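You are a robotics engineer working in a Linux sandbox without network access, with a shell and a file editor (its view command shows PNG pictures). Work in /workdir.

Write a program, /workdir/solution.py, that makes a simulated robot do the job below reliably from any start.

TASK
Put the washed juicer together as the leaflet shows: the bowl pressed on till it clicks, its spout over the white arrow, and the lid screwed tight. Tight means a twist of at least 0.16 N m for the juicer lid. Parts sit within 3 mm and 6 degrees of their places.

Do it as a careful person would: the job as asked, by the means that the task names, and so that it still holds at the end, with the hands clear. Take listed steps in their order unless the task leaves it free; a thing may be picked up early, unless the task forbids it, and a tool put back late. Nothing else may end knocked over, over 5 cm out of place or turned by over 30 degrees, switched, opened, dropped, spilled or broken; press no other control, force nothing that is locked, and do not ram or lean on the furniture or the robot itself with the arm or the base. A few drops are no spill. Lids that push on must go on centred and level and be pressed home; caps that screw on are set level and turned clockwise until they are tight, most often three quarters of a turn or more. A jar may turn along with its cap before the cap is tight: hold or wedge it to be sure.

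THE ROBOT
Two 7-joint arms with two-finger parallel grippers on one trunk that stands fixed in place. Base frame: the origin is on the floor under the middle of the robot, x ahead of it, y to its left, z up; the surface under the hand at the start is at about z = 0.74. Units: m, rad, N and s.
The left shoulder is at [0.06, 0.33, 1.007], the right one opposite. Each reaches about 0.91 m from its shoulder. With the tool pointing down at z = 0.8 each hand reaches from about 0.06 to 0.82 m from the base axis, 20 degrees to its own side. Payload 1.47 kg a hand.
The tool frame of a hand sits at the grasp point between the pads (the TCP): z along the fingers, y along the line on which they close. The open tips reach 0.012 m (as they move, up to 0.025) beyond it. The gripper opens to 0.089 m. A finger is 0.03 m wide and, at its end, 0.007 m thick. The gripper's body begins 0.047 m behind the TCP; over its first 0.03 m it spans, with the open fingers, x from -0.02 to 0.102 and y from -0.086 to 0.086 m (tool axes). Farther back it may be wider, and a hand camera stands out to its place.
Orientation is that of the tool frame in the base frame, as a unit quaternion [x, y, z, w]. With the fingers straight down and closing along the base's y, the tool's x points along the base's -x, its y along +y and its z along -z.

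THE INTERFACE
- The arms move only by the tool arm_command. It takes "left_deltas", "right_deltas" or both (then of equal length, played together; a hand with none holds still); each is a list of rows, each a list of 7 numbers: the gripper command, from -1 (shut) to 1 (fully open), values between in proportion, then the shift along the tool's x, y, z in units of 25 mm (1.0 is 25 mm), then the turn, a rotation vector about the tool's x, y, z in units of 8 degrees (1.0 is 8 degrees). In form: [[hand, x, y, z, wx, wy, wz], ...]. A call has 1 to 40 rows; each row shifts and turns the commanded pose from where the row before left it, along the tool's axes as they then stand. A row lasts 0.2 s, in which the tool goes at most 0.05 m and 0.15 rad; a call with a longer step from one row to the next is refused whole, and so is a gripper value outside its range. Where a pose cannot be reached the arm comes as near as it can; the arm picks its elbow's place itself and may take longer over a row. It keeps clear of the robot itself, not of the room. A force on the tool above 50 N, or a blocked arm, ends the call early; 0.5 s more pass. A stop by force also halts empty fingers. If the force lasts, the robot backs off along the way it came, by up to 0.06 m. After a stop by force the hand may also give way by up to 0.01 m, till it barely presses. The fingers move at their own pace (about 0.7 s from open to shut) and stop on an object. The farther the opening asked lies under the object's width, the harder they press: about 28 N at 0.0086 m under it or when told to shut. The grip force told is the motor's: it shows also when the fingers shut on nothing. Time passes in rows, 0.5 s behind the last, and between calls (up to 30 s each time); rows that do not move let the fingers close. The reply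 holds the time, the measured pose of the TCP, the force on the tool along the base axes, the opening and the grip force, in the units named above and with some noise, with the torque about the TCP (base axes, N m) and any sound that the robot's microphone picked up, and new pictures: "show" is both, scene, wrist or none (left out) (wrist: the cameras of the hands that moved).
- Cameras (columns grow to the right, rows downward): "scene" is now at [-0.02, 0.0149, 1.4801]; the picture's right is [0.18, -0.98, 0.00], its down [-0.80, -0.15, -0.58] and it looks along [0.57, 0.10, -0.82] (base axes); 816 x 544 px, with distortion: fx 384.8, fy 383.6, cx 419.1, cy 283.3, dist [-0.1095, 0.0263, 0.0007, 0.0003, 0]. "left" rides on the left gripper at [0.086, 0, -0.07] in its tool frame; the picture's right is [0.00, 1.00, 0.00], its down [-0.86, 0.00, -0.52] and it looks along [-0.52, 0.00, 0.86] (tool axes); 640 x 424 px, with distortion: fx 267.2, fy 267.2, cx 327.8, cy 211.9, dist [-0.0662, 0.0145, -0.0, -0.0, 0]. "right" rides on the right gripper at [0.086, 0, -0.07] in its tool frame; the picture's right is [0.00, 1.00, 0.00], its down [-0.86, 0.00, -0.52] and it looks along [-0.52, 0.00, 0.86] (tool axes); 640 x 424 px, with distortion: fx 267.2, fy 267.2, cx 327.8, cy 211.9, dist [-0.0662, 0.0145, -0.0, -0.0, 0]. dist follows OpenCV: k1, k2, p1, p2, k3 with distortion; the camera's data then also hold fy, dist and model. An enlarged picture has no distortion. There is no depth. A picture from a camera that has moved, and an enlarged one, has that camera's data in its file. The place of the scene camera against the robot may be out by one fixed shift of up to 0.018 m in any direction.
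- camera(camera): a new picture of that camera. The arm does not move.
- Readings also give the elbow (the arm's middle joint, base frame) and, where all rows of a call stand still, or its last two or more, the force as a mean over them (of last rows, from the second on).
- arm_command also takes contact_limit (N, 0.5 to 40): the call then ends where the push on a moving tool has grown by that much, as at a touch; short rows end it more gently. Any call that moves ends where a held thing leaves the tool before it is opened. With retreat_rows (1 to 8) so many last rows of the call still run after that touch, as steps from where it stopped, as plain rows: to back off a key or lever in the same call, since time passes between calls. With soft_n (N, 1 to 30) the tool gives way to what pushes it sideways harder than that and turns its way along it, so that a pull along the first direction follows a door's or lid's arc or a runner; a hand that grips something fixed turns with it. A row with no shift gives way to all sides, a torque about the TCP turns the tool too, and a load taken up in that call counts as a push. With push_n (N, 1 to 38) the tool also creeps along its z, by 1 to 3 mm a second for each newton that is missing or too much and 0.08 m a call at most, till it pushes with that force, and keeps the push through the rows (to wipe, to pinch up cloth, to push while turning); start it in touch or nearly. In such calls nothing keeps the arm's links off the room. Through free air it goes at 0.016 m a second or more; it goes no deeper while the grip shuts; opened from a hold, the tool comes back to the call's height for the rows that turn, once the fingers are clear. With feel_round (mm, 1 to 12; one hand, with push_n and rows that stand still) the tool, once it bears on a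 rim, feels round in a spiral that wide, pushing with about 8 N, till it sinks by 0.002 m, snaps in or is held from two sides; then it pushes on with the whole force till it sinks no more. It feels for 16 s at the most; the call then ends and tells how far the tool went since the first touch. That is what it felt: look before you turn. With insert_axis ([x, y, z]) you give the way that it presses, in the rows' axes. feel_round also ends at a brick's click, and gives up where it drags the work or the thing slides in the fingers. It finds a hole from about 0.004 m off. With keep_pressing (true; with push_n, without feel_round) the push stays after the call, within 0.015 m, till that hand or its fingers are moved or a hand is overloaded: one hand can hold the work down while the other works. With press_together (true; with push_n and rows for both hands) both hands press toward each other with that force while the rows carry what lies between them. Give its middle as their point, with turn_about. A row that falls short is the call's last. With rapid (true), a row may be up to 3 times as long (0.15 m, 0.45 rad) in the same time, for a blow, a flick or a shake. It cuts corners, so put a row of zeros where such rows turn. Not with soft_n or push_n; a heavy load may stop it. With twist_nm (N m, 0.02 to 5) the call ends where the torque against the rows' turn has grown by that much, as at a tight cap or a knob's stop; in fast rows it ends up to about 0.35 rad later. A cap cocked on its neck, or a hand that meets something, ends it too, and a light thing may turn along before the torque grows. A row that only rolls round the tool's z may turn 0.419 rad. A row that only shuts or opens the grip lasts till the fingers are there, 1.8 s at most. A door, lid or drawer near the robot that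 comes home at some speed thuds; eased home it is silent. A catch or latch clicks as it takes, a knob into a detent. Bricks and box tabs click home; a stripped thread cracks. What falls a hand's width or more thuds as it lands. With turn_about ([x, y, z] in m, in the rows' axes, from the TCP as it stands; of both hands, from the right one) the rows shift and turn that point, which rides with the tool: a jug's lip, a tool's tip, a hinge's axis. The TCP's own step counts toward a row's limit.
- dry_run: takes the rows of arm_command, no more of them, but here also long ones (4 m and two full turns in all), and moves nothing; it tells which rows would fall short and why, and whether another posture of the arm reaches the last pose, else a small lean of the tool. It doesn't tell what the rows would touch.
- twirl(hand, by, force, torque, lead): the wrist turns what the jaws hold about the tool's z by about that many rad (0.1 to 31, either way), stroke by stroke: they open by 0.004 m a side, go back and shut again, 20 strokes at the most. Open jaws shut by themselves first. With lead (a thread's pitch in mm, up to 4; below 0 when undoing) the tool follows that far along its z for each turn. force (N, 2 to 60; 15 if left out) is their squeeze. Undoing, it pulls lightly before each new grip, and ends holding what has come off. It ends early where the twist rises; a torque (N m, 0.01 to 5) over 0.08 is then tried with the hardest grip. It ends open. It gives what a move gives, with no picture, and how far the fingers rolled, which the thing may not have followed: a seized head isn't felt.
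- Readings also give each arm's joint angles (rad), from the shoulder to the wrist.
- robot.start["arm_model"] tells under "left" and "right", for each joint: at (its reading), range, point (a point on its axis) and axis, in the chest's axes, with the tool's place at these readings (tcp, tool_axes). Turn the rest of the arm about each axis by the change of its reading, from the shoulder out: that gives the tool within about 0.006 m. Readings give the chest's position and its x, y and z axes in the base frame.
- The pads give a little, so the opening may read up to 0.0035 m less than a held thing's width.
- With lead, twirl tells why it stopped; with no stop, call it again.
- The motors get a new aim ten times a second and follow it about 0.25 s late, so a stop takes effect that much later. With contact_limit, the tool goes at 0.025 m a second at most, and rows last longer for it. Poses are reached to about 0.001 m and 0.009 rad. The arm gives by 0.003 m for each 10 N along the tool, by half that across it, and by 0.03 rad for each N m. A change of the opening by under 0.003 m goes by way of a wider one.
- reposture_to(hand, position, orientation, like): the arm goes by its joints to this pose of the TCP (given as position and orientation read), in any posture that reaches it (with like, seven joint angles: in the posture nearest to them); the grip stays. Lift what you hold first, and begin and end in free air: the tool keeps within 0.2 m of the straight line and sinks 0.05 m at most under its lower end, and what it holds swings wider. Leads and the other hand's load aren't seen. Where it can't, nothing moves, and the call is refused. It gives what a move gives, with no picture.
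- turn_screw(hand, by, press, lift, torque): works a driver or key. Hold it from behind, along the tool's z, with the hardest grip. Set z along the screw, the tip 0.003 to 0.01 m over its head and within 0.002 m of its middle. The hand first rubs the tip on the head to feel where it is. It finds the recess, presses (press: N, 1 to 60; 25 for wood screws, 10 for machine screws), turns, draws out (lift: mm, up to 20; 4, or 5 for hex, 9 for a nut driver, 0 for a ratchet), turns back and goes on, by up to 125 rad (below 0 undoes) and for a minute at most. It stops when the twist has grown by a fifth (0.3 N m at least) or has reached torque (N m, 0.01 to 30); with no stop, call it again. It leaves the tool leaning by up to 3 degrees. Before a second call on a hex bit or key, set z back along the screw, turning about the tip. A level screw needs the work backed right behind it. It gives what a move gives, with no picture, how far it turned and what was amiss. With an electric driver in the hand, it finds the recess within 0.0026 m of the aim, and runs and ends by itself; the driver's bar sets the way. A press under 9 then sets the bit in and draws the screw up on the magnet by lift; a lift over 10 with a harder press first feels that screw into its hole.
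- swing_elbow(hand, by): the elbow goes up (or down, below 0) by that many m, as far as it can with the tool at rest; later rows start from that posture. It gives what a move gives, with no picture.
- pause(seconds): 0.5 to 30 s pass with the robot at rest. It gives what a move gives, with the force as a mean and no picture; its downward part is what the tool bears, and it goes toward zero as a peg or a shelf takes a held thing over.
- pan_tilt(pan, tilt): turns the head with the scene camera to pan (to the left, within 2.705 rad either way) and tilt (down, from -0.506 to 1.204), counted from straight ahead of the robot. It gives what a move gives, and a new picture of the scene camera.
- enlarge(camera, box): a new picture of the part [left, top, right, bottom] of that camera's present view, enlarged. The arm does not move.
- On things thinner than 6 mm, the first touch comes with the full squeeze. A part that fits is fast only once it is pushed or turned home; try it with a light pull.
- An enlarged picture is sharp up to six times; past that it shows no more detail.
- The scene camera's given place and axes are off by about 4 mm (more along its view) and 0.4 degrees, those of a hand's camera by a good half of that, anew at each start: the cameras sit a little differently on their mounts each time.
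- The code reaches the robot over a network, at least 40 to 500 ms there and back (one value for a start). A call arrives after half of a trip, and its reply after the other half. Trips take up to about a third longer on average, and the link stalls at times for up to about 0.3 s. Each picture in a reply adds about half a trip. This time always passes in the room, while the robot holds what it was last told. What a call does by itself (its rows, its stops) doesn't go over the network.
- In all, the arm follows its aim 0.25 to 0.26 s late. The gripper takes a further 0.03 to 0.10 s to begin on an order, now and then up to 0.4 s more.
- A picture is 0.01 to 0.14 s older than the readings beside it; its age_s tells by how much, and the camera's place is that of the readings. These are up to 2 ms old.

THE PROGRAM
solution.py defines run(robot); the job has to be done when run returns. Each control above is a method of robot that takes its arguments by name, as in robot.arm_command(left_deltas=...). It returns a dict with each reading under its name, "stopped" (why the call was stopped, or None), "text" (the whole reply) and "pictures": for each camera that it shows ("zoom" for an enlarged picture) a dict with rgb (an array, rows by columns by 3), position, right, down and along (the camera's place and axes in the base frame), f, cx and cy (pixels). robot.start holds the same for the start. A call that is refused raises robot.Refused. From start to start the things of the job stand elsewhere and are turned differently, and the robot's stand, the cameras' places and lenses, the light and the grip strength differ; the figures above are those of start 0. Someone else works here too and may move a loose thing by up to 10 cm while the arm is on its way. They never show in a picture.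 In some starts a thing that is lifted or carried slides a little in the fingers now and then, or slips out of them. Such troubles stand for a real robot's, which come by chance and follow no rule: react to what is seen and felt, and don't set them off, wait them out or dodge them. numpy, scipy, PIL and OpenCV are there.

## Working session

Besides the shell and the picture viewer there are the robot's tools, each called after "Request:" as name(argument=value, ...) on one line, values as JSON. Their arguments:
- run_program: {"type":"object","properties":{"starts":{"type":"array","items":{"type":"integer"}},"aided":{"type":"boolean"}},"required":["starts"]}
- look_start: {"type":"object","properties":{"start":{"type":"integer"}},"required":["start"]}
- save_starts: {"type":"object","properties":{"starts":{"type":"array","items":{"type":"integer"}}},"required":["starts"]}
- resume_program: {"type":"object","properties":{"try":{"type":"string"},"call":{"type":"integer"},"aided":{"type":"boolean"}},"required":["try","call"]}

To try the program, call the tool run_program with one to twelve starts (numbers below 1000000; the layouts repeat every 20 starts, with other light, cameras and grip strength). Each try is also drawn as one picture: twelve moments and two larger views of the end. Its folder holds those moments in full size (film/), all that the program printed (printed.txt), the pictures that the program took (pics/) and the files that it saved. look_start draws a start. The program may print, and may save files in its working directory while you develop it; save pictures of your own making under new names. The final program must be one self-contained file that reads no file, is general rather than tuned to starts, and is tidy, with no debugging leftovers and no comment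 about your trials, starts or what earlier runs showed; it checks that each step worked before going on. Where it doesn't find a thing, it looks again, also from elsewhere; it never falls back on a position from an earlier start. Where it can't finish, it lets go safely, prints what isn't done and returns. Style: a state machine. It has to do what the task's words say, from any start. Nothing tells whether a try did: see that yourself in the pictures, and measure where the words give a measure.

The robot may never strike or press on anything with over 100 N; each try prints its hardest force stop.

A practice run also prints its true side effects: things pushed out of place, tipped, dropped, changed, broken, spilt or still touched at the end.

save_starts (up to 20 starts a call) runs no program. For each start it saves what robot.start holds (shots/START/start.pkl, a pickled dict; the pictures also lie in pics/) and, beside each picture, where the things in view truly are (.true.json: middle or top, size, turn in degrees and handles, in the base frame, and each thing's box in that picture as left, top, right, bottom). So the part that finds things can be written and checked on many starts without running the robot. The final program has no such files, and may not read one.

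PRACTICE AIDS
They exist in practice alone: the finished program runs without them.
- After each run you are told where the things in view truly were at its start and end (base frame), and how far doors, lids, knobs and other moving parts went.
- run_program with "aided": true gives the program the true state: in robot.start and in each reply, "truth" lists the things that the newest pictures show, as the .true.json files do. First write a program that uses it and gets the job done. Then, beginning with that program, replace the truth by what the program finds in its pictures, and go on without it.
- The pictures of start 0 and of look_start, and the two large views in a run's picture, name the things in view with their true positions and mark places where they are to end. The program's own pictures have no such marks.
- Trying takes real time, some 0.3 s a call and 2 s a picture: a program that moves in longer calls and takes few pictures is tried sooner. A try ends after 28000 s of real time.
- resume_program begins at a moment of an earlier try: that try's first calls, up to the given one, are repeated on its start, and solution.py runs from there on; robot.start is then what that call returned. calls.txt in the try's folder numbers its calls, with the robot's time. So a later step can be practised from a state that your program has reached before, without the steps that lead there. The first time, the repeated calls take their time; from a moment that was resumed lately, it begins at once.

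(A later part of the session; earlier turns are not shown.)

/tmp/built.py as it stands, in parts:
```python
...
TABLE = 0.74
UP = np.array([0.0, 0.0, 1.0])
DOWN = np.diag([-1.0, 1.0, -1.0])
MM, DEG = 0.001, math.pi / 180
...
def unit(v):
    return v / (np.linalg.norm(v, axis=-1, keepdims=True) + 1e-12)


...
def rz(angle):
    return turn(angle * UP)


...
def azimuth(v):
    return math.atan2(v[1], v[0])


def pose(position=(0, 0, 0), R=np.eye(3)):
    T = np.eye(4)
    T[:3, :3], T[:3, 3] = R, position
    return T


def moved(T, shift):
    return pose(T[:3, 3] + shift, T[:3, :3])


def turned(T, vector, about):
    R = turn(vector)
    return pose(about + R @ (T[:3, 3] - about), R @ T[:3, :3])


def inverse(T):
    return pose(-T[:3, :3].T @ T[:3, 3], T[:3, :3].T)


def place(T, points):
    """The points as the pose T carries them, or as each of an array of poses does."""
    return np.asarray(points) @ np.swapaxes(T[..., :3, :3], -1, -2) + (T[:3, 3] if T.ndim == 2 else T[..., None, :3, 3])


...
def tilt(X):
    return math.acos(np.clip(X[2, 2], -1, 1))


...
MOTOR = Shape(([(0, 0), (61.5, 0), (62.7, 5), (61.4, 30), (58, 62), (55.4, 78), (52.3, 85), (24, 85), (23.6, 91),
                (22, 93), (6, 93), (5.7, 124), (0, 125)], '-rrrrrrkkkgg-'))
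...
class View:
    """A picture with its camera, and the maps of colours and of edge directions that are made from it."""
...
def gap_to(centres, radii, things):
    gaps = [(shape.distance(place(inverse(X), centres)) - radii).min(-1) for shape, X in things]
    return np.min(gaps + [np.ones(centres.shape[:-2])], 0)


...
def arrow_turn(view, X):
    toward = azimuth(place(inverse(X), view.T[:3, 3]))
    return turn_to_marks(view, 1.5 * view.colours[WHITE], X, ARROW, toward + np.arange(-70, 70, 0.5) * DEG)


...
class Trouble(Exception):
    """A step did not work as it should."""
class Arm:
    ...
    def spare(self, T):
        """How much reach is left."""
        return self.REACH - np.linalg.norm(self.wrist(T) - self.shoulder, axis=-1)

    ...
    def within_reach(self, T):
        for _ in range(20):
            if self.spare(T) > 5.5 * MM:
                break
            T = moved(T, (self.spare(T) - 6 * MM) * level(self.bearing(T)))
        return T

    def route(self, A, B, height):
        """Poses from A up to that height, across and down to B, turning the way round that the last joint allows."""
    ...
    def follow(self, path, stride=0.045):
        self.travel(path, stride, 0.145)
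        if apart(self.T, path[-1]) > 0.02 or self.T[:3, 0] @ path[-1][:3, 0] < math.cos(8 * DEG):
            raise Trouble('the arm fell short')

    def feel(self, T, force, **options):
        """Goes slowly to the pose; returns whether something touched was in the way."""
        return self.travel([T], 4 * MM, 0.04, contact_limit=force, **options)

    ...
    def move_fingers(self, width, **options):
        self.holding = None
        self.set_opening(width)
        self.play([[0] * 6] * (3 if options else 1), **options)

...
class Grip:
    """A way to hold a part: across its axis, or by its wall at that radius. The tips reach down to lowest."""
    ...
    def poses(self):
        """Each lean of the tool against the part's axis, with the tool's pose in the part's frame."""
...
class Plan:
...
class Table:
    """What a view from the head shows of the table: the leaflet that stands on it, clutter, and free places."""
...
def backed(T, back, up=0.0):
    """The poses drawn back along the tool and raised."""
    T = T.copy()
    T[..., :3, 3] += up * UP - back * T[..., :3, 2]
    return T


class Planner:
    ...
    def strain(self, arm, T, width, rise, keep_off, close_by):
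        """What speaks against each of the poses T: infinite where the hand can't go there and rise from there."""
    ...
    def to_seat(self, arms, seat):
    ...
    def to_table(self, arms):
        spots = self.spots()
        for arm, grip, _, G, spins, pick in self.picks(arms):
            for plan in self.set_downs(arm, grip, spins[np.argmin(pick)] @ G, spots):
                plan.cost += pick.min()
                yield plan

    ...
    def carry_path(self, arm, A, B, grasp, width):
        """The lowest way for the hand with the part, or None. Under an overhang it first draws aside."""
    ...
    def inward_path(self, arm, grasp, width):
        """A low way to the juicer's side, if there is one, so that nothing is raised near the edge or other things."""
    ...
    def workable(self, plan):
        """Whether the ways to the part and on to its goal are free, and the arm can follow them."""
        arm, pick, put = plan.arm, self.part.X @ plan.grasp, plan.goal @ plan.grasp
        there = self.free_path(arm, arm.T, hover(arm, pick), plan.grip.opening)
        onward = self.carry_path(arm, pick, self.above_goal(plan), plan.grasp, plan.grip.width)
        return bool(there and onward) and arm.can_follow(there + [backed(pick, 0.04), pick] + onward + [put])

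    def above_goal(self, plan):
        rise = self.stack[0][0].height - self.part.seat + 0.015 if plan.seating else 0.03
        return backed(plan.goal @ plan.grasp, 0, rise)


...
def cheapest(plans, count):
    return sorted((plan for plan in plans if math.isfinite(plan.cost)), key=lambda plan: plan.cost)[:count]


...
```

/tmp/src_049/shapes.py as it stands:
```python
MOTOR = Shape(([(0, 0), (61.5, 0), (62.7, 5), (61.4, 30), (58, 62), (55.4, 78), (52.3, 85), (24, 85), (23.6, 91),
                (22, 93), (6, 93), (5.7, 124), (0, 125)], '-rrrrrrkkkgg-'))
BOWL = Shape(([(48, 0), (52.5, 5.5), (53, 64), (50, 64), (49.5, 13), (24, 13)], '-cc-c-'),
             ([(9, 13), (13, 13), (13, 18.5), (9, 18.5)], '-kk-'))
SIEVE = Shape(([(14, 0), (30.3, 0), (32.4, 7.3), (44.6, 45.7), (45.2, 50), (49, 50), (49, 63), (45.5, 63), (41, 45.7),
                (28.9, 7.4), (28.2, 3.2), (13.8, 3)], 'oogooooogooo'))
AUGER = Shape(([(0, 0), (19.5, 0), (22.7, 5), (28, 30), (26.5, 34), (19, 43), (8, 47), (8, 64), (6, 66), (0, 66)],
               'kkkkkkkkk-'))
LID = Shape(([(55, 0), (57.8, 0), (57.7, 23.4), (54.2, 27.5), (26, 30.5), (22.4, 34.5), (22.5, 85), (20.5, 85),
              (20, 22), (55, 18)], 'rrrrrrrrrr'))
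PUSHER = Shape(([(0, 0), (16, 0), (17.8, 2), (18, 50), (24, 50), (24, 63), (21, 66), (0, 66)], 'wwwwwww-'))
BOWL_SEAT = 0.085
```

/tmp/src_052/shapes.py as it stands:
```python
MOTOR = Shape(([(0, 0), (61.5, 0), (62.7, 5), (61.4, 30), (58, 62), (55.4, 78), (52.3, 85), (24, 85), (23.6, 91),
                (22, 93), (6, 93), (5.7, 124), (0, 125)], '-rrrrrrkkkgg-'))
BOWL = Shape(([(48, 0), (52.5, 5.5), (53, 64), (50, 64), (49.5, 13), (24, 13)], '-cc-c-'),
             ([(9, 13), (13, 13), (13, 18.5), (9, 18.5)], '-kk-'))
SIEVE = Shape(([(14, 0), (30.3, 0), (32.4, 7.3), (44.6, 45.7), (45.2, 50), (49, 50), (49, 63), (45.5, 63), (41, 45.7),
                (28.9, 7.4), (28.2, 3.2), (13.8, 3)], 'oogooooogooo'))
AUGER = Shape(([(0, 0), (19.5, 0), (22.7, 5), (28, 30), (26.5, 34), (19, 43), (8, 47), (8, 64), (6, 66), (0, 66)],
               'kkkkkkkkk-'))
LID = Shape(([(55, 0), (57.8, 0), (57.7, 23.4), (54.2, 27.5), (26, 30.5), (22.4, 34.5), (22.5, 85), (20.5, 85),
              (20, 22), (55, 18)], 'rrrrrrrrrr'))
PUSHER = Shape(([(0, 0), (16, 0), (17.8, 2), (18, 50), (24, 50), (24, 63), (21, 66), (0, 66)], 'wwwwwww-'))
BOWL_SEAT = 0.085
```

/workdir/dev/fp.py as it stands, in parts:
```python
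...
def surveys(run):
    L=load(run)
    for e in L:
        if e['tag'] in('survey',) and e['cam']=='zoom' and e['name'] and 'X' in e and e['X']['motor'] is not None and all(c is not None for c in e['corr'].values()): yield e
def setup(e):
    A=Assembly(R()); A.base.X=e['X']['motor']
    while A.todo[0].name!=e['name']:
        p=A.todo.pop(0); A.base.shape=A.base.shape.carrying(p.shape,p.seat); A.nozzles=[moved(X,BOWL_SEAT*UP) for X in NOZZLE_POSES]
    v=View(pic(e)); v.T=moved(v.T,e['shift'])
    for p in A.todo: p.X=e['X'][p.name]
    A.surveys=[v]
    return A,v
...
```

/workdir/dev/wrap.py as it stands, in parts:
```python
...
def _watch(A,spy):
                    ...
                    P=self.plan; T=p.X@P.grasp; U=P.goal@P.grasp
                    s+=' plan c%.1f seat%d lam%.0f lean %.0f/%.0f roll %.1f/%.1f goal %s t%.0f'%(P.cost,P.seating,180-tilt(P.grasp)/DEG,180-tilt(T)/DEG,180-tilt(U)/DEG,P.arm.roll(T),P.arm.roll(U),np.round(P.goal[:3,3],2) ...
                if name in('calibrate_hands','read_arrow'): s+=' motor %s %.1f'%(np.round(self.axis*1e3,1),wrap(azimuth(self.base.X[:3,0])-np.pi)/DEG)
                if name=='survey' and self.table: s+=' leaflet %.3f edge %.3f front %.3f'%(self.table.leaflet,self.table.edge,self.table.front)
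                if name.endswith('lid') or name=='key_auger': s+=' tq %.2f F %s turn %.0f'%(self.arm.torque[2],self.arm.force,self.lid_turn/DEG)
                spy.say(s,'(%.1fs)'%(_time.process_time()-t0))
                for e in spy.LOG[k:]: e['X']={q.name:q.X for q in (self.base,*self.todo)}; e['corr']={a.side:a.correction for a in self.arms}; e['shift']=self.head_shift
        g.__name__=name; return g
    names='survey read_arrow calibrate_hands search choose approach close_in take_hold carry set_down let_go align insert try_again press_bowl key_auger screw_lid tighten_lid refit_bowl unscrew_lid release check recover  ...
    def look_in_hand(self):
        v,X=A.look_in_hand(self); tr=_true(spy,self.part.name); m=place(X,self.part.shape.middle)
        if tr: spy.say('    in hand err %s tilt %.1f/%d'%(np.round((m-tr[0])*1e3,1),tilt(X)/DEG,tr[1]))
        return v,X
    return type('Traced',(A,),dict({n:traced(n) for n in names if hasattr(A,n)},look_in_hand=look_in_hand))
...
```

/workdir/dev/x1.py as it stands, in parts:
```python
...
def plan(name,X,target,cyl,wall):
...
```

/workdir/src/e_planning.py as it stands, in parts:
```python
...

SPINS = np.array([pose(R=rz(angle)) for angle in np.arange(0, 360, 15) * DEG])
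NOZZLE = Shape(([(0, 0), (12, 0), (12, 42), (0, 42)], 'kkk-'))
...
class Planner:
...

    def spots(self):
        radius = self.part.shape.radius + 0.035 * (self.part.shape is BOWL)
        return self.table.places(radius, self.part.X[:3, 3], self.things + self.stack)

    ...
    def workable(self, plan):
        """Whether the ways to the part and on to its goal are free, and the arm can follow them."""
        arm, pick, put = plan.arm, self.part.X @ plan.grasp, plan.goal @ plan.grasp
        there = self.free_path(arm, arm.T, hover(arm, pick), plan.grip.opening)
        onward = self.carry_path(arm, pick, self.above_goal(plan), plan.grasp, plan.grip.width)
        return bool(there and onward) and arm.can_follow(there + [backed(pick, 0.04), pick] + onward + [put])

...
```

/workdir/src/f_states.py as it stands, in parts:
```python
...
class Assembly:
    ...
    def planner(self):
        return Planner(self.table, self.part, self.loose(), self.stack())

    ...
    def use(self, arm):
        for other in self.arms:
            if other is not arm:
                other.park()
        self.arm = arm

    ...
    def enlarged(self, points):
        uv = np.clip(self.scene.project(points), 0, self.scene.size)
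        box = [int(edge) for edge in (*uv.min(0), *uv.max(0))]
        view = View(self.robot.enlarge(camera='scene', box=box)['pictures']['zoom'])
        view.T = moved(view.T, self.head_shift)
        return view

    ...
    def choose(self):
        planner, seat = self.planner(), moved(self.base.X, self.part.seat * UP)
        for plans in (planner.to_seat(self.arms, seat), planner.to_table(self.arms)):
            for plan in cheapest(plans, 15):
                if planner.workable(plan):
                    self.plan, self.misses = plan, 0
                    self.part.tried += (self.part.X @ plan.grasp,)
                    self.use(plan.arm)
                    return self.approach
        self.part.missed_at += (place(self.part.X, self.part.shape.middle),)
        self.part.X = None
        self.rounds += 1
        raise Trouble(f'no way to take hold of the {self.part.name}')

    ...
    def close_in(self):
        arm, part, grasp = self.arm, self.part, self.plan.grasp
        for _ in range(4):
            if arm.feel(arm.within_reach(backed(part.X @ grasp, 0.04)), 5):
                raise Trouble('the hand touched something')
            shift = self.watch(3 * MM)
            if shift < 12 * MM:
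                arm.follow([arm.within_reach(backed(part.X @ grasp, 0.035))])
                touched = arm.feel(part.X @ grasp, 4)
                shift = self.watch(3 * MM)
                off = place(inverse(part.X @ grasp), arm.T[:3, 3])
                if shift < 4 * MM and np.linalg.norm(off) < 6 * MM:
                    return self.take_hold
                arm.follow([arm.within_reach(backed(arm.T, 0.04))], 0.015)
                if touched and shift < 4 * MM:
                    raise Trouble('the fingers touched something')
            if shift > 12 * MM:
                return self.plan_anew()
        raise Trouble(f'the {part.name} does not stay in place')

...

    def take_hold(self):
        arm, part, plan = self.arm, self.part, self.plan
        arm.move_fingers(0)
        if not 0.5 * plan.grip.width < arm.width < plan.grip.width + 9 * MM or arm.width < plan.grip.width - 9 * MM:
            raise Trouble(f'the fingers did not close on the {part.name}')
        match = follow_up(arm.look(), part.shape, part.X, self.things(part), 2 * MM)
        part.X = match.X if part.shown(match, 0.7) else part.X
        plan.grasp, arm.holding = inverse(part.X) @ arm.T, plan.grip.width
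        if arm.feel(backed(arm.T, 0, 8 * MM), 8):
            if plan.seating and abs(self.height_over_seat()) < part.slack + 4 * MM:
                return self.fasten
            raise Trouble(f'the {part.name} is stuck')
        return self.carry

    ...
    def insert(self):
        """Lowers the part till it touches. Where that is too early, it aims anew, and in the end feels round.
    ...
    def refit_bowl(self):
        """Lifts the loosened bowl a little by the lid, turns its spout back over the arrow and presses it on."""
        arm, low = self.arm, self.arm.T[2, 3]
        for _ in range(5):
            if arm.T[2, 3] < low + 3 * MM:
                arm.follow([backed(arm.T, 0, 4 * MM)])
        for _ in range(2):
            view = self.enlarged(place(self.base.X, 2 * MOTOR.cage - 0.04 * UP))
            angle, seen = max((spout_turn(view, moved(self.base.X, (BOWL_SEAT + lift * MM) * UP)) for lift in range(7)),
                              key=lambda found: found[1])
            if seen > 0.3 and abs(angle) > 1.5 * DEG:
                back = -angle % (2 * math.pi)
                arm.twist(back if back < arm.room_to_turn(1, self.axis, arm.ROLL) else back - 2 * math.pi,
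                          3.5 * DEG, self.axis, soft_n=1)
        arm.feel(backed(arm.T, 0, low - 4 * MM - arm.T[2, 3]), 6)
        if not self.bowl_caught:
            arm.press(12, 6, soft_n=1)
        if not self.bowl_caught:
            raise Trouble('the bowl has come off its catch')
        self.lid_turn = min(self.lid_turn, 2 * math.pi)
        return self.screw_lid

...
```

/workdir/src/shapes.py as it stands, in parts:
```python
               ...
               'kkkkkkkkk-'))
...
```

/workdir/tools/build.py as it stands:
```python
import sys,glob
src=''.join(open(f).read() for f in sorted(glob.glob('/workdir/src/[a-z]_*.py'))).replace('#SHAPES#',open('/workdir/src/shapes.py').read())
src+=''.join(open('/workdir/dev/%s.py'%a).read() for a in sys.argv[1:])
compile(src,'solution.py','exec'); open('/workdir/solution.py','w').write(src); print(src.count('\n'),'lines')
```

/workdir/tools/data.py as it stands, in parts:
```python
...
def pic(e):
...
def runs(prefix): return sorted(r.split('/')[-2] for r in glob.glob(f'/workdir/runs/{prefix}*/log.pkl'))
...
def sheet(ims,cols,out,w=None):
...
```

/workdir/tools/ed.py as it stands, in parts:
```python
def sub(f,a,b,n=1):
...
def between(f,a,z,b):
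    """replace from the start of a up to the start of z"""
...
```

```bash
cd /workdir && cp -r src /tmp/src_056 && python3 - <<'E'
import sys; sys.path.insert(0,'tools')
from ed import *
sub('e','''SPINS = np.array(''','''FINGERTIPS = Grip(0.012, 0.0, 0.0, (0, 15, 30, 45))
SPINS = np.array(''')
sub('e','''    def spots(self):
''','''    def shoves(self, arms):
        """Ways to push the part with shut fingers to a freer place, which shift nothing else."""
        part, things, own = self.part, self.things + self.stack, [(self.part.shape, self.part.X)]
        load, middle = place(part.X, self.load), place(part.X, part.shape.middle)
        for spot in self.spots() if load[:, 2].min() < TABLE + 0.02 else ():
            way = (spot - middle) * [1, 1, 0]
            touches = [(gap_to(load[:, None] + t * way, 0, things) < 4 * MM).sum() for t in np.linspace(0, 1, 8)]
            if not 0.04 < np.linalg.norm(way) < 0.14 or max(touches) > touches[0]:
                continue
            behind = middle + (((load - middle) @ unit(way)).min() - 0.02) * unit(way)
            first = np.concatenate([pose([*behind[:2], TABLE]) @ SPINS @ G for _, G in FINGERTIPS.poses()])
            for arm in arms:
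                costs = np.max([self.strain(arm, T, 0, 0.03, things, close_by) for T, close_by in (
                    (backed(first, 0.035), own), (first, own), (pose(way / 2) @ first, []), (pose(way) @ first, []))], 0)
                costs += 2 * abs(first[:, :3, 0] @ unit(way)) + 20 * (0.08 - min(a.spare(pose(spot, DOWN)) for a in [arm])).clip(0)
                yield Plan(costs.min(), arm, FINGERTIPS, inverse(part.X) @ first[np.argmin(costs)], moved(part.X, way), False)

    def spots(self):
''')
sub('e','''        onward = self.carry_path(arm, pick, self.above_goal(plan), plan.grasp, plan.grip.width)
''','''        onward = [put] if plan.grip is FINGERTIPS else self.carry_path(arm, pick, self.above_goal(plan), plan.grasp, plan.grip.width)
''')
sub('f',"planner.to_table(self.arms)):","planner.to_table(self.arms), planner.shoves(self.arms)):")
sub('f',"                    return self.take_hold\n","                    return self.shove if self.plan.grip is FINGERTIPS else self.take_hold\n")
sub('f','''    def take_hold(self):
''','''    def shove(self):
        self.arm.feel(self.arm.within_reach(self.plan.goal @ self.plan.grasp), 4)
        return self.let_go

    def take_hold(self):
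''')
E
sed -i 's/close_in take_hold carry/close_in shove take_hold carry/' dev/wrap.py
cat > dev/sh.py <<'E'
import sys,time; sys.path.insert(0,'/workdir/dev')
from fp import *
for run in sum([runs(p) for p in sys.argv[1:]],[]):
    table=None; seen=set()
    for e in surveys(run):
        A,v=setup(e); A.table=table=Table(v,A.base.X,A.things(),table)
        if A.part.X is None or tilt(A.part.X)<0.2: continue
        key=(e['name'],*np.round(A.part.X[:2,3],2))
        if key in seen: continue
        seen.add(key)
        for a in A.arms: a.T=a.aim=a.rest; a.can_follow=lambda p:True
        pl=A.planner(); seat=moved(A.base.X,A.part.seat*UP); n=[]
        for g in (pl.to_seat(A.arms,seat),pl.to_table(A.arms),pl.shoves(A.arms)):
            t=time.time(); C=[p for p in cheapest(g,15) if pl.workable(p)]; n.append(len(C))
        m=place(A.part.X,A.part.shape.middle)
        print(run,e['n'],e['name'],np.round((m-A.axis)[:2]*100),'tilt %d az %d'%(tilt(A.part.X)/DEG,azimuth(A.part.X[:3,2])/DEG),n,'%.1fs'%(time.time()-t),*[(p.arm.side[0],round(p.cost,1),np.round((p.goal-A.part.X)[:2,3]*100).tolist(),round(180-tilt(A.part.X@p.grasp)/DEG)) for p in C[:2]])
E
python3 dev/sh.py 054 052 049
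```

```text
054_start164 41 bowl [-1. 11.] tilt 61 az 107 [6, 15, 4] 0.1s ('l', np.float64(2.8), [8.0, 5.0], 15) ('l', np.float64(3.7), [12.0, 2.0], 15)
054_start164 87 sieve [ -4. -19.] tilt 179 az 13 [0, 14, 15] 0.5s ('r', np.float64(0.1), [2.0, 4.0], 0) ('r', np.float64(0.1), [-4.0, -3.0], 0)
054_start164 109 sieve [ -8. -15.] tilt 69 az 138 [0, 15, 6] 0.4s ('r', np.float64(1.9), [-6.0, -7.0], 30) ('r', np.float64(2.0), [7.0, 0.0], 0)
054_start164 174 auger [-14.  -5.] tilt 75 az 176 [10, 15, 5] 0.3s ('l', np.float64(1.2), [5.0, -2.0], 0) ('l', np.float64(1.6), [6.0, -7.0], 0)
054_start164 194 auger [-15.  -6.] tilt 75 az 178 [0, 0, 4] 0.2s ('l', np.float64(1.5), [6.0, -2.0], 0) ('l', np.float64(1.7), [11.0, -5.0], 0)
054_start165 41 bowl [-8.  4.] tilt 72 az 165 [11, 15, 0] 0.0s
054_start165 87 sieve [  4. -33.] tilt 179 az 114 [0, 8, 3] 0.2s ('r', np.float64(0.1), [-0.0, 10.0], 0) ('r', np.float64(0.2), [-6.0, 11.0], 0)
054_start165 108 sieve [ -1. -17.] tilt 68 az 110 [0, 15, 13] 0.5s ('r', np.float64(0.6), [8.0, -0.0], 30) ('r', np.float64(0.7), [-12.0, -4.0], 15)
054_start165 201 lid [-12. -22.] tilt 120 az 61 [0, 10, 12] 0.3s ('r', np.float64(0.1), [4.0, 2.0], 0) ('r', np.float64(0.3), [8.0, 6.0], 0)
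054_start167 87 sieve [  8. -25.] tilt 71 az -83 [8, 15, 4] 0.2s ('r', np.float64(1.2), [-7.0, 12.0], 15) ('r', np.float64(1.3), [-5.0, 7.0], 15)
054_start167 158 lid [-15.  37.] tilt 120 az -44 [0, 15, 11] 0.3s ('l', np.float64(0.1), [7.0, -7.0], 0) ('l', np.float64(0.1), [12.0, -7.0], 0)
054_start168 87 sieve [ 12. -10.] tilt 69 az -6 [0, 0, 3] 0.5s ('r', np.float64(3.5), [1.0, 8.0], 15) ('r', np.float64(5.4), [1.0, 13.0], 45)
054_start169 99 sieve [  8. -29.] tilt 68 az -96 [8, 15, 4] 0.2s ('r', np.float64(1.4), [-1.0, 9.0], 15) ('r', np.float64(1.5), [0.0, 14.0], 30)
054_start169 144 auger [-14. -24.] tilt 77 az -52 [5, 15, 12] 0.3s ('r', np.float64(0.2), [6.0, 2.0], 0) ('r', np.float64(0.2), [11.0, -0.0], 0)
054_start171 48 bowl [11.  6.] tilt 88 az 0 [0, 0, 0] 0.1s
054_start171 117 sieve [  3. -14.] tilt 68 az -70 [2, 15, 1] 0.3s ('r', np.float64(3.3), [3.0, -2.0], 30)
052_start146 70 sieve [ 10. -21.] tilt 68 az -68 [0, 15, 7] 0.4s ('r', np.float64(0.7), [-11.0, 6.0], 30) ('r', np.float64(1.0), [-7.0, 8.0], 15)
049_start142 133 auger [ -0. -16.] tilt 77 az 85 [0, 15, 15] 0.4s ('r', np.float64(0.1), [-10.0, -6.0], 0) ('r', np.float64(0.2), [7.0, 3.0], 0)
```

```bash
cd /workdir && python3 - <<'E'
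import sys; sys.path.insert(0,'tools')
from ed import *
between('e','            first = np.concatenate([pose([*behind','    def spots(self)','''            first = np.concatenate([pose([*behind[:2], TABLE]) @ SPINS @ G for _, G in FINGERTIPS.poses()])
            stages = ((backed(first, 0.035), own), (first, own), (pose(way / 2) @ first, []), (pose(way) @ first, []))
            for arm in arms:
                costs = np.max([self.strain(arm, T, 0, 0.03, things, close_by) for T, close_by in stages], 0)
                costs += 2 * abs(first[:, :3, 0] @ unit(way)) + 20 * max(0.05 - arm.spare(pose(spot, DOWN)), 0)
                grasp = inverse(part.X) @ first[np.argmin(costs)]
                yield Plan(costs.min(), arm, FINGERTIPS, grasp, moved(part.X, way), False)

''')
sub('e','''        onward = [put] if plan.grip is FINGERTIPS else self.carry_path(arm, pick, self.above_goal(plan), plan.grasp, plan.grip.width)
''','''        onward = [put]
        if plan.grip is not FINGERTIPS:
            onward = self.carry_path(arm, pick, self.above_goal(plan), plan.grasp, plan.grip.width)
''')
E
cat > dev/shv.py <<'E'


_SHOVED=set(); _DROPPED=set()
def HOOK(self,spy,name):
    if name=='carry' and self.plan.seating and self.part.name not in _DROPPED and self.part.name in ('sieve','auger','pusher'):
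        _DROPPED.add(self.part.name); arm,plan=self.arm,self.plan
        T=arm.T.copy(); lead=self.planner().inward_path(arm,plan.grasp,plan.grip.width)
        if lead: arm.follow(lead,0.03)
        U=backed(arm.T,0,0.03); U=turned(U,U[:3,1]*-0.7,U[:3,3]); arm.follow(arm.route(arm.T,U,U[2,3]))
        arm.move_fingers(plan.grip.width+0.014); spy.say('FORCED TIP'); raise Trouble('tipped on purpose')
    if name=='choose' and self.part.name not in _SHOVED and (self.part.name in _DROPPED or self.part.name in ('bowl','lid')):
        _SHOVED.add(self.part.name); planner=self.planner()
        for plan in cheapest(planner.shoves(self.arms),15):
            if planner.workable(plan):
                self.plan=plan; self.use(plan.arm); spy.say('FORCED SHOVE',np.round((plan.goal-self.part.X)[:2,3]*1e3)); return self.approach
        spy.say('NO SHOVE')
E
python3 tools/build.py && python3 tools/lint.py; python3 tools/build.py wrap shv
```

```text
1671 lines
long []
1757 lines
```

Request:
run_program(starts=[176,177,178,179,180], aided=true)

```text
start 176: the program ran to its end; ended at 601 s after 334 calls; force stops 0; side effects: none; picture: runs/057_start176/film.png
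truly, at the start (base frame, m): juicer sieve middle [0.683, -0.186, 0.771], turned -147.0 degrees; juicer auger middle [0.726, -0.062, 0.773], turned 122.0 degrees; juicer pusher middle [0.418, -0.096, 0.773], turned 23.0 degrees; juicer bowl middle [0.648, 0.183, 0.772], turned -151.0 degrees; juicer lid middle [0.425, 0.114, 0.782], turned -95.0 degrees; juicer motor middle [0.57, -0.025, 0.802], turned -90.0 degrees; blue bottle hood middle [0.465, 0.365, 0.762], turned 90.0 degrees
truly, at the end (base frame, m): juicer sieve middle [0.568, -0.028, 0.87], turned -142.0 degrees; juicer auger middle [0.569, -0.028, 0.877], turned 85.0 degrees; juicer pusher middle [0.568, -0.027, 0.947], turned 35.0 degrees; juicer bowl middle [0.546, -0.037, 0.857], turned -95.0 degrees; juicer lid middle [0.568, -0.028, 0.922], turned -123.0 degrees; yellow bottle collar middle [0.455, 0.455, 0.751], turned 90.0 degrees; mineral cartridge middle [0.605, -0.675, 0.785], turned 90.0 degrees; baby bottle caddy middle [0.595, 0.675, 0.76], turned -90.0 degrees; blue bottle collar middle [0.545, 0.455, 0.751], turned 90.0 degrees; filter seal middle [0.53, -0.815, 0.76], turned 90.0 degrees; blue bottle hood middle [0.465, 0.365, 0.762], turned 90.0 degrees; sediment cartridge middle [0.655, -0.605, 0.785], turned 90.0 degrees; pink bottle hood middle [0.555, 0.365, 0.762], turned 90.0 degrees; filter seal middle [0.53, -0.89, 0.76], turned 90.0 degrees; pink bottle collar middle [0.635, 0.455, 0.751], turned 90.0 degrees; blue baby bottle middle [0.465, 0.975, 0.8], turned -130.0 degrees
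close_in: the bowl is not where it was
carry: tipped on purpose
carry: tipped on purpose
carry: tipped on purpose
The juicer is put together.

start 177: the program ran to its end; ended at 772 s after 341 calls; force stops 0; side effects: none; picture: runs/057_start177/film.png
truly, at the start (base frame, m): juicer sieve middle [0.706, -0.281, 0.771], turned 2.0 degrees; juicer auger middle [0.546, -0.207, 0.773], turned 80.0 degrees; juicer pusher middle [0.548, -0.028, 0.773], turned 23.0 degrees; juicer bowl middle [0.697, 0.148, 0.772], turned -120.0 degrees; juicer lid middle [0.499, 0.136, 0.782], turned -99.0 degrees; juicer motor middle [0.67, -0.075, 0.802], turned -90.0 degrees
truly, at the end (base frame, m): juicer sieve middle [0.67, -0.076, 0.87], turned -33.0 degrees; juicer pusher middle [0.67, -0.075, 0.947], turned -79.0 degrees; juicer bowl middle [0.649, -0.086, 0.857], turned -90.0 degrees; juicer lid middle [0.67, -0.075, 0.922], turned -128.0 degrees; yellow bottle collar middle [0.555, 0.405, 0.751], turned 90.0 degrees; blue baby bottle middle [0.565, 0.925, 0.8], turned -130.0 degrees
carry: tipped on purpose
carry: tipped on purpose
carry: tipped on purpose
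The juicer is put together.

start 178: the program ran to its end; ended at 800 s after 385 calls; force stops 0; side effects: none; picture: runs/057_start178/film.png
truly, at the start (base frame, m): juicer sieve middle [0.696, -0.199, 0.771], turned -97.0 degrees; juicer auger middle [0.539, -0.206, 0.773], turned -146.0 degrees; juicer pusher middle [0.443, -0.148, 0.773], turned -138.0 degrees; juicer bowl middle [0.539, 0.215, 0.772], turned -47.0 degrees; juicer lid middle [0.407, -0.009, 0.782], turned -37.0 degrees; juicer motor middle [0.57, -0.025, 0.802], turned -90.0 degrees; blue bottle hood middle [0.465, 0.365, 0.762], turned 90.0 degrees
truly, at the end (base frame, m): juicer sieve middle [0.571, -0.025, 0.87], turned -139.0 degrees; juicer pusher middle [0.57, -0.025, 0.947], turned -133.0 degrees; juicer bowl middle [0.549, -0.036, 0.857], turned -90.0 degrees; juicer lid middle [0.57, -0.025, 0.922], turned 27.0 degrees; yellow bottle collar middle [0.455, 0.455, 0.751], turned 90.0 degrees; mineral cartridge middle [0.605, -0.675, 0.785], turned 90.0 degrees; baby bottle caddy middle [0.595, 0.675, 0.76], turned -90.0 degrees; filter seal middle [0.53, -0.815, 0.76], turned 90.0 degrees; blue bottle collar middle [0.545, 0.455, 0.751], turned 90.0 degrees; sediment cartridge middle [0.655, -0.605, 0.785], turned 90.0 degrees; blue bottle hood middle [0.465, 0.365, 0.762], turned 90.0 degrees; pink bottle hood middle [0.555, 0.365, 0.762], turned 90.0 degrees; filter seal middle [0.53, -0.89, 0.76], turned 90.0 degrees; pink bottle collar middle [0.635, 0.455, 0.751], turned 90.0 degrees; blue baby bottle middle [0.465, 0.975, 0.8], turned -130.0 degrees; seal board middle [0.53, -0.89, 0.749], turned -90.0 degrees
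carry: tipped on purpose
carry: tipped on purpose
carry: tipped on purpose
The juicer is put together.

start 179: the program ran to its end; ended at 866 s after 385 calls; force stops 0; side effects: none; picture: runs/057_start179/film.png
truly, at the start (base frame, m): juicer sieve middle [0.636, -0.216, 0.771], turned -172.0 degrees; juicer auger middle [0.448, -0.269, 0.773], turned -134.0 degrees; juicer pusher middle [0.535, -0.283, 0.773], turned 82.0 degrees; juicer bowl middle [0.62, 0.109, 0.772], turned 174.0 degrees; juicer lid middle [0.429, 0.203, 0.782], turned 18.0 degrees; juicer motor middle [0.57, -0.075, 0.802], turned -90.0 degrees; blue bottle hood middle [0.465, 0.315, 0.762], turned 90.0 degrees; pink bottle hood middle [0.555, 0.315, 0.762], turned 90.0 degrees
truly, at the end (base frame, m): juicer sieve middle [0.57, -0.075, 0.87], turned -124.0 degrees; juicer pusher middle [0.569, -0.075, 0.947], turned 92.0 degrees; juicer bowl middle [0.549, -0.086, 0.857], turned -90.0 degrees; juicer lid middle [0.57, -0.075, 0.922], turned 11.0 degrees; mineral cartridge middle [0.605, -0.725, 0.785], turned 90.0 degrees; baby bottle caddy middle [0.595, 0.625, 0.76], turned -90.0 degrees; yellow bottle collar middle [0.455, 0.405, 0.751], turned 90.0 degrees; sediment cartridge middle [0.655, -0.655, 0.785], turned 90.0 degrees; blue baby bottle middle [0.465, 0.925, 0.8], turned -130.0 degrees; blue bottle collar middle [0.545, 0.405, 0.751], turned 90.0 degrees; filter seal middle [0.53, -0.865, 0.76], turned 90.0 degrees; blue bottle hood middle [0.465, 0.315, 0.762], turned 90.0 degrees; pink baby bottle middle [0.55, 0.925, 0.8], turned 90.0 degrees
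carry: tipped on purpose
take_hold: the fingers did not close on the sieve
carry: tipped on purpose
carry: tipped on purpose
The juicer is put together.

start 180: the program ran to its end; ended at 568 s after 315 calls; force stops 0; side effects: none; picture: runs/057_start180/film.png
truly, at the start (base frame, m): juicer sieve middle [0.64, -0.172, 0.771], turned 91.0 degrees; juicer auger middle [0.716, -0.052, 0.773], turned -37.0 degrees; juicer pusher middle [0.43, -0.172, 0.773], turned 73.0 degrees; juicer bowl middle [0.569, 0.221, 0.772], turned 49.0 degrees; juicer lid middle [0.406, 0.021, 0.782], turned 59.0 degrees
truly, at the end (base frame, m): juicer sieve middle [0.554, -0.035, 0.87], turned 148.0 degrees; juicer pusher middle [0.554, -0.035, 0.947], turned 79.0 degrees; juicer bowl middle [0.533, -0.046, 0.857], turned -90.0 degrees; juicer lid middle [0.554, -0.035, 0.922], turned 108.0 degrees; yellow bottle collar middle [0.455, 0.455, 0.751], turned 90.0 degrees; mineral cartridge middle [0.605, -0.675, 0.785], turned 90.0 degrees; baby bottle caddy middle [0.595, 0.675, 0.76], turned -90.0 degrees; filter seal middle [0.53, -0.815, 0.76], turned 90.0 degrees; blue bottle collar middle [0.545, 0.455, 0.751], turned 90.0 degrees; sediment cartridge middle [0.655, -0.605, 0.785], turned 90.0 degrees; blue bottle hood middle [0.465, 0.365, 0.762], turned 90.0 degrees; pink bottle hood middle [0.555, 0.365, 0.762], turned 90.0 degrees; filter seal middle [0.53, -0.89, 0.76], turned 90.0 degrees; pink bottle collar middle [0.635, 0.455, 0.751], turned 90.0 degrees; blue baby bottle middle [0.465, 0.975, 0.8], turned -130.0 degrees; seal board middle [0.53, -0.89, 0.749], turned -90.0 degrees
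carry: tipped on purpose
carry: tipped on purpose
carry: tipped on purpose
The juicer is put together.
```

```bash
cd /workdir && python3 - <<'E'
import sys; sys.path.insert(0,'tools')
from data import *
for run in ('057_start176','057_start180'):
    last=None
    for e in load(run):
        t=e['truth'].get('motor')
        if t and (last is None or np.linalg.norm(np.array(t['centre'])-last[0])>0.0015 or t['yaw']!=last[1]): print(run,e['n'],e['tag'],e['name'],t['centre'],t['yaw']); last=(np.array(t['centre']),t['yaw'])
E
f(){ grep -v '       f \[\|in hand err' runs/057_start$1/trace.txt | cut -c1-165; }; for s in 176 177 178 179 180; do echo $s; f $s | grep -A7 'FORCED SHOVE' | grep 'SHOVE\|shove \|survey\|!!\|\.\.' | cut -c1-100 | grep -v shove; f $s | grep "NO SHOVE"; done | head -70
```

```text
057_start176 0 start None [0.57, -0.025, 0.802] -90.0
057_start176 148 survey auger [0.568, -0.028, 0.802] -95.0
057_start176 294 survey pusher [0.569, -0.022, 0.806] -95.0
057_start176 298 approach pusher [0.568, -0.028, 0.802] -95.0
057_start180 7 calibrate_hands bowl [0.57, -0.025, 0.802] -90.0
057_start180 151 survey auger [0.554, -0.035, 0.802] -106.0
176
 24   61.0 FORCED SHOVE [ 49. -83.]
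 32   73.3   !! close_in Trouble('the bowl is not where it was')
 38   84.9 survey   bowl   l at [667 171 772] t0 err [-1.   1.6  0.1] t0 yaw 1.3 leaflet 0.814 edge 
 86  155.9 FORCED SHOVE [107.  -3.]
100  184.8 survey   sieve  r at [ 609 -180  773] t0 err [2.5 1.6 1.8] t0 leaflet 0.814 edge 0.316 fr
150  256.5 FORCED SHOVE [-69.  18.]
164  286.4 survey   auger  r at [ 480 -149  768] t79 err [ 1.4 -0.  -0. ] t79 leaflet 0.814 edge 0.3
213  365.5 FORCED SHOVE [ 44. -26.]
227  394.5 survey   lid    r at [464  91 783] t0 err [-1.3 -0.2  0.8] t0 leaflet 0.814 edge 0.316 fr
296  523.9 FORCED SHOVE [-95. -56.]
310  555.2 survey   pusher r at [ 485 -226  762] t85 err [ 2.3 -0.6  0.8] t83 leaflet 0.814 edge 0.3
177
 72  165.9 FORCED SHOVE [-100.  -46.]
 86  204.8 survey   sieve  r at [ 539 -278  779] t69 err [ 0.7 -0.3  0.3] t69 leaflet 0.862 edge 0.4
153  339.6 FORCED SHOVE [75. 70.]
167  374.5 survey   auger  r at [ 595 -246  763] t125 err [ 6.2 -1.  -4.9] t77 leaflet 0.862 edge 0.
221  480.9 FORCED SHOVE [ 78. -45.]
235  519.2 survey   lid    r at [572  98 784] t0 err [-0.5  1.1  1.7] t0 leaflet 0.862 edge 0.416 fr
304  677.6 FORCED SHOVE [-19. -76.]
318  714.4 survey   pusher l at [618  88 762] t81 err [-0.6  0.4  1.1] t83 leaflet 0.862 edge 0.416 
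 23   71.9 NO SHOVE
178
 79  157.2 FORCED SHOVE [ 99. -51.]
 93  194.0 survey   sieve  r at [ 709 -202  779] t69 err [1.6 0.8 1.3] t70 leaflet 0.794 edge 0.316 
182  372.2 FORCED SHOVE [-18. -74.]
196  405.6 survey   auger  r at [ 464 -232  768] t78 err [ 0.9 -0.5  0.1] t78 leaflet 0.794 edge 0.3
245  500.9 FORCED SHOVE [25. 49.]
259  533.0 survey   lid    r at [429  37 783] t0 err [-1.5 -0.7  1.4] t0 leaflet 0.794 edge 0.316 fr
327  673.3 FORCED SHOVE [52. 28.]
341  705.2 survey   pusher r at [ 628 -141  762] t81 err [1.2 0.3 0.9] t83 leaflet 0.794 edge 0.316 
 23   63.8 NO SHOVE
179
 24   67.8 FORCED SHOVE [ 46. -27.]
 38   98.0 survey   bowl   l at [633  86 772] t0 err [2.3 0.1 0. ] t0 yaw 0.9 leaflet 0.822 edge 0.3
106  245.2 FORCED SHOVE [-99.  32.]
120  279.7 survey   sieve  r at [ 498 -189  780] t70 err [-0.5 -0.2  2. ] t70 leaflet 0.822 edge 0.3
181  407.5 FORCED SHOVE [127.  -7.]
195  445.6 survey   auger  r at [ 579 -206  768] t78 err [ 2.2 -1.   0.1] t78 leaflet 0.822 edge 0.3
245  556.5 FORCED SHOVE [ 72. -74.]
259  594.7 survey   lid    r at [502 132 784] t0 err [-0.  -1.1  1.7] t0 leaflet 0.822 edge 0.320 fr
327  741.1 FORCED SHOVE [79. 44.]
341  776.2 survey   pusher r at [ 654 -207  762] t80 err [ 1.6 -0.5  0.8] t83 leaflet 0.822 edge 0.3
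180
 24   59.4 FORCED SHOVE [-39. -39.]
 38   85.2 survey   bowl   l at [515 194 772] t0 err [ 1.9  1.6 -0.5] t0 yaw -0.9 leaflet 0.786 edge
 94  166.3 FORCED SHOVE [85. 43.]
108  196.7 survey   sieve  r at [ 592 -143  772] t0 err [0.9 0.  1.4] t0 leaflet 0.786 edge 0.320 fr
153  267.1 FORCED SHOVE [-75.  47.]
167  297.9 survey   auger  r at [464 -91 768] t78 err [0.5 0.3 0.2] t78 leaflet 0.786 edge 0.320 fro
195  349.3 FORCED SHOVE [68. 70.]
209  381.4 survey   lid    r at [474  91 784] t0 err [ 0.7 -0.   1.6] t0 leaflet 0.786 edge 0.320 fr
278  506.5 FORCED SHOVE [ 45. -23.]
292  532.2 survey   pusher r at [ 561 -204  773] t0 err [ 1.2 -1.6 -0.1] t0 leaflet 0.786 edge 0.320
```

```bash
cd /workdir && grep -n "pop\|snap\|refit\|TIP" runs/057_start180/trace.txt | cut -c1-150; python3 - <<'E'
import sys; sys.path.insert(0,'tools')
from data import *
last=None
for e in load('057_start180'):
    t=e['truth'].get('bowl'); m=e['truth'].get('motor')
    if t and m and (t['yaw'],m['yaw'])!=last: print(e['n'],e['tag'],e['name'],'bowl',t['centre'],t['yaw'],'motor',m['yaw'],'juicer motor' in e['seen']); last=(t['yaw'],m['yaw'])
L=[e for e in load('057_start180') if e['cam']=='zoom']
sheet([pic(e)['rgb'][...,::-1] for e in L if e['n'] in (151,)]+[pic(L[-1])['rgb'][...,::-1]],2,'/tmp/a.png',640)
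E
```

```text
21: 59  114.9     .. arm_command ['heard: snap'] stopped in row 4 (left hand): the force on the tool changed by as much as was asked; the commanded po
34: 87  155.3 FORCED TIP
62:146  255.2 FORCED TIP
65:148  259.4     .. arm_command ['heard: pop'] 
121:242  450.3     .. arm_command ['heard: snap'] stopped in row 2 (left hand): the force on the tool changed by as much as was asked; the commanded p
122:242  450.3 refit_bo lid    l at [555 -31 920] t1 err [ 0.7  3.5 -2. ] t0 w 44.6 over -2.5 (0.5s)
134:271  495.4 FORCED TIP
7 calibrate_hands bowl bowl [0.569, 0.221, 0.772] 49.0 motor -90.0 True
37 survey bowl bowl [0.536, 0.187, 0.772] 50.0 motor -90.0 False
48 take_hold bowl bowl [0.536, 0.188, 0.772] 49.0 motor -90.0 True
52 align bowl bowl [0.501, 0.011, 0.912] -90.0 motor -90.0 True
54 align bowl bowl [0.551, -0.039, 0.909] -91.0 motor -90.0 True
57 align bowl bowl [0.551, -0.037, 0.869] -90.0 motor -90.0 True
151 survey auger bowl [0.531, -0.039, 0.858] -107.0 motor -106.0 False
166 survey auger bowl [0.534, -0.02, 0.858] -154.0 motor -106.0 False
181 align auger bowl [0.537, -0.018, 0.858] -163.0 motor -106.0 True
239 refit_bowl lid bowl [0.538, -0.016, 0.86] -166.0 motor -106.0 True
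241 refit_bowl lid bowl [0.533, -0.045, 0.859] -90.0 motor -106.0 True
```

View /tmp/a.png

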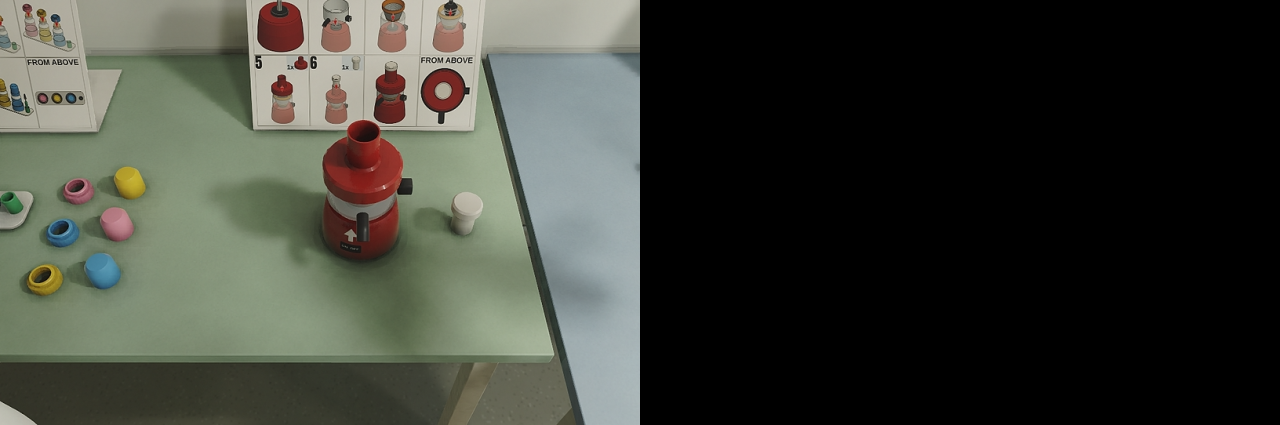

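```bash
cd /workdir && python3 - <<'E'
import sys; sys.path.insert(0,'tools')
from ed import *
sub('f','''            view = self.enlarged(place(self.base.X, 2 * MOTOR.cage - 0.04 * UP))
''','''            view = self.enlarged(place(self.base.X, 2 * MOTOR.cage - 0.04 * UP))
            angle, seen = arrow_turn(view, self.base.X)
            self.base.X = self.base.X @ pose(R=rz(angle * (seen > 0.4 and abs(angle) > 4 * DEG)))
''')
E
cat > dev/arr.py <<'E'
import sys,time; sys.path.insert(0,'/workdir/dev')
from fp import *
for run in runs('0'):
    try:
        if 'refit' not in open(f'/workdir/runs/{run}/trace.txt').read(): continue
    except Exception: continue
    for e in load(run):
        if e['tag']=='refit_bowl' and e['cam']=='zoom' and 'X' in e:
            v=View(pic(e)); v.T=moved(v.T,e['shift']); a,s=arrow_turn(v,e['X']['motor']); print(run,e['n'],'arrow %.1f seen %.2f'%(a/DEG,s),'motor',e['truth']['motor']['yaw'],'bowl',e['truth']['bowl']['yaw'])
out=[]
for run in runs('052')+runs('049'):
    for e in surveys(run):
        if e['name']=='pusher':
            v=View(pic(e)); v.T=moved(v.T,e['shift']); a,s=arrow_turn(v,e['X']['motor']); out.append('%.0f/%.2f'%(a/DEG,s))
print(*out)
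E
python3 dev/arr.py
```

```text
057_start180 239 arrow -15.9 seen 0.79 motor -106.0 bowl -166.0
057_start180 241 arrow -16.0 seen 0.74 motor -106.0 bowl -90.0
0/0.46 -1/0.22 -0/0.44 0/0.48 0/0.55 -2/0.54 1/0.48 1/0.48 0/0.57 1/0.26 1/0.61 0/0.19 0/0.19 1/0.54 0/0.50 1/0.30 0/0.24 0/0.24 1/0.54 0/0.25 -0/0.34 -1/0.10 1/0.62 1/0.26 -0/0.48 0/0.24 1/0.51
```

```bash
cd /workdir && python3 tools/build.py && python3 tools/lint.py && cp solution.py dev/cand_058.py && python3 tools/build.py wrap
```

```text
1673 lines
long []
1743 lines
```

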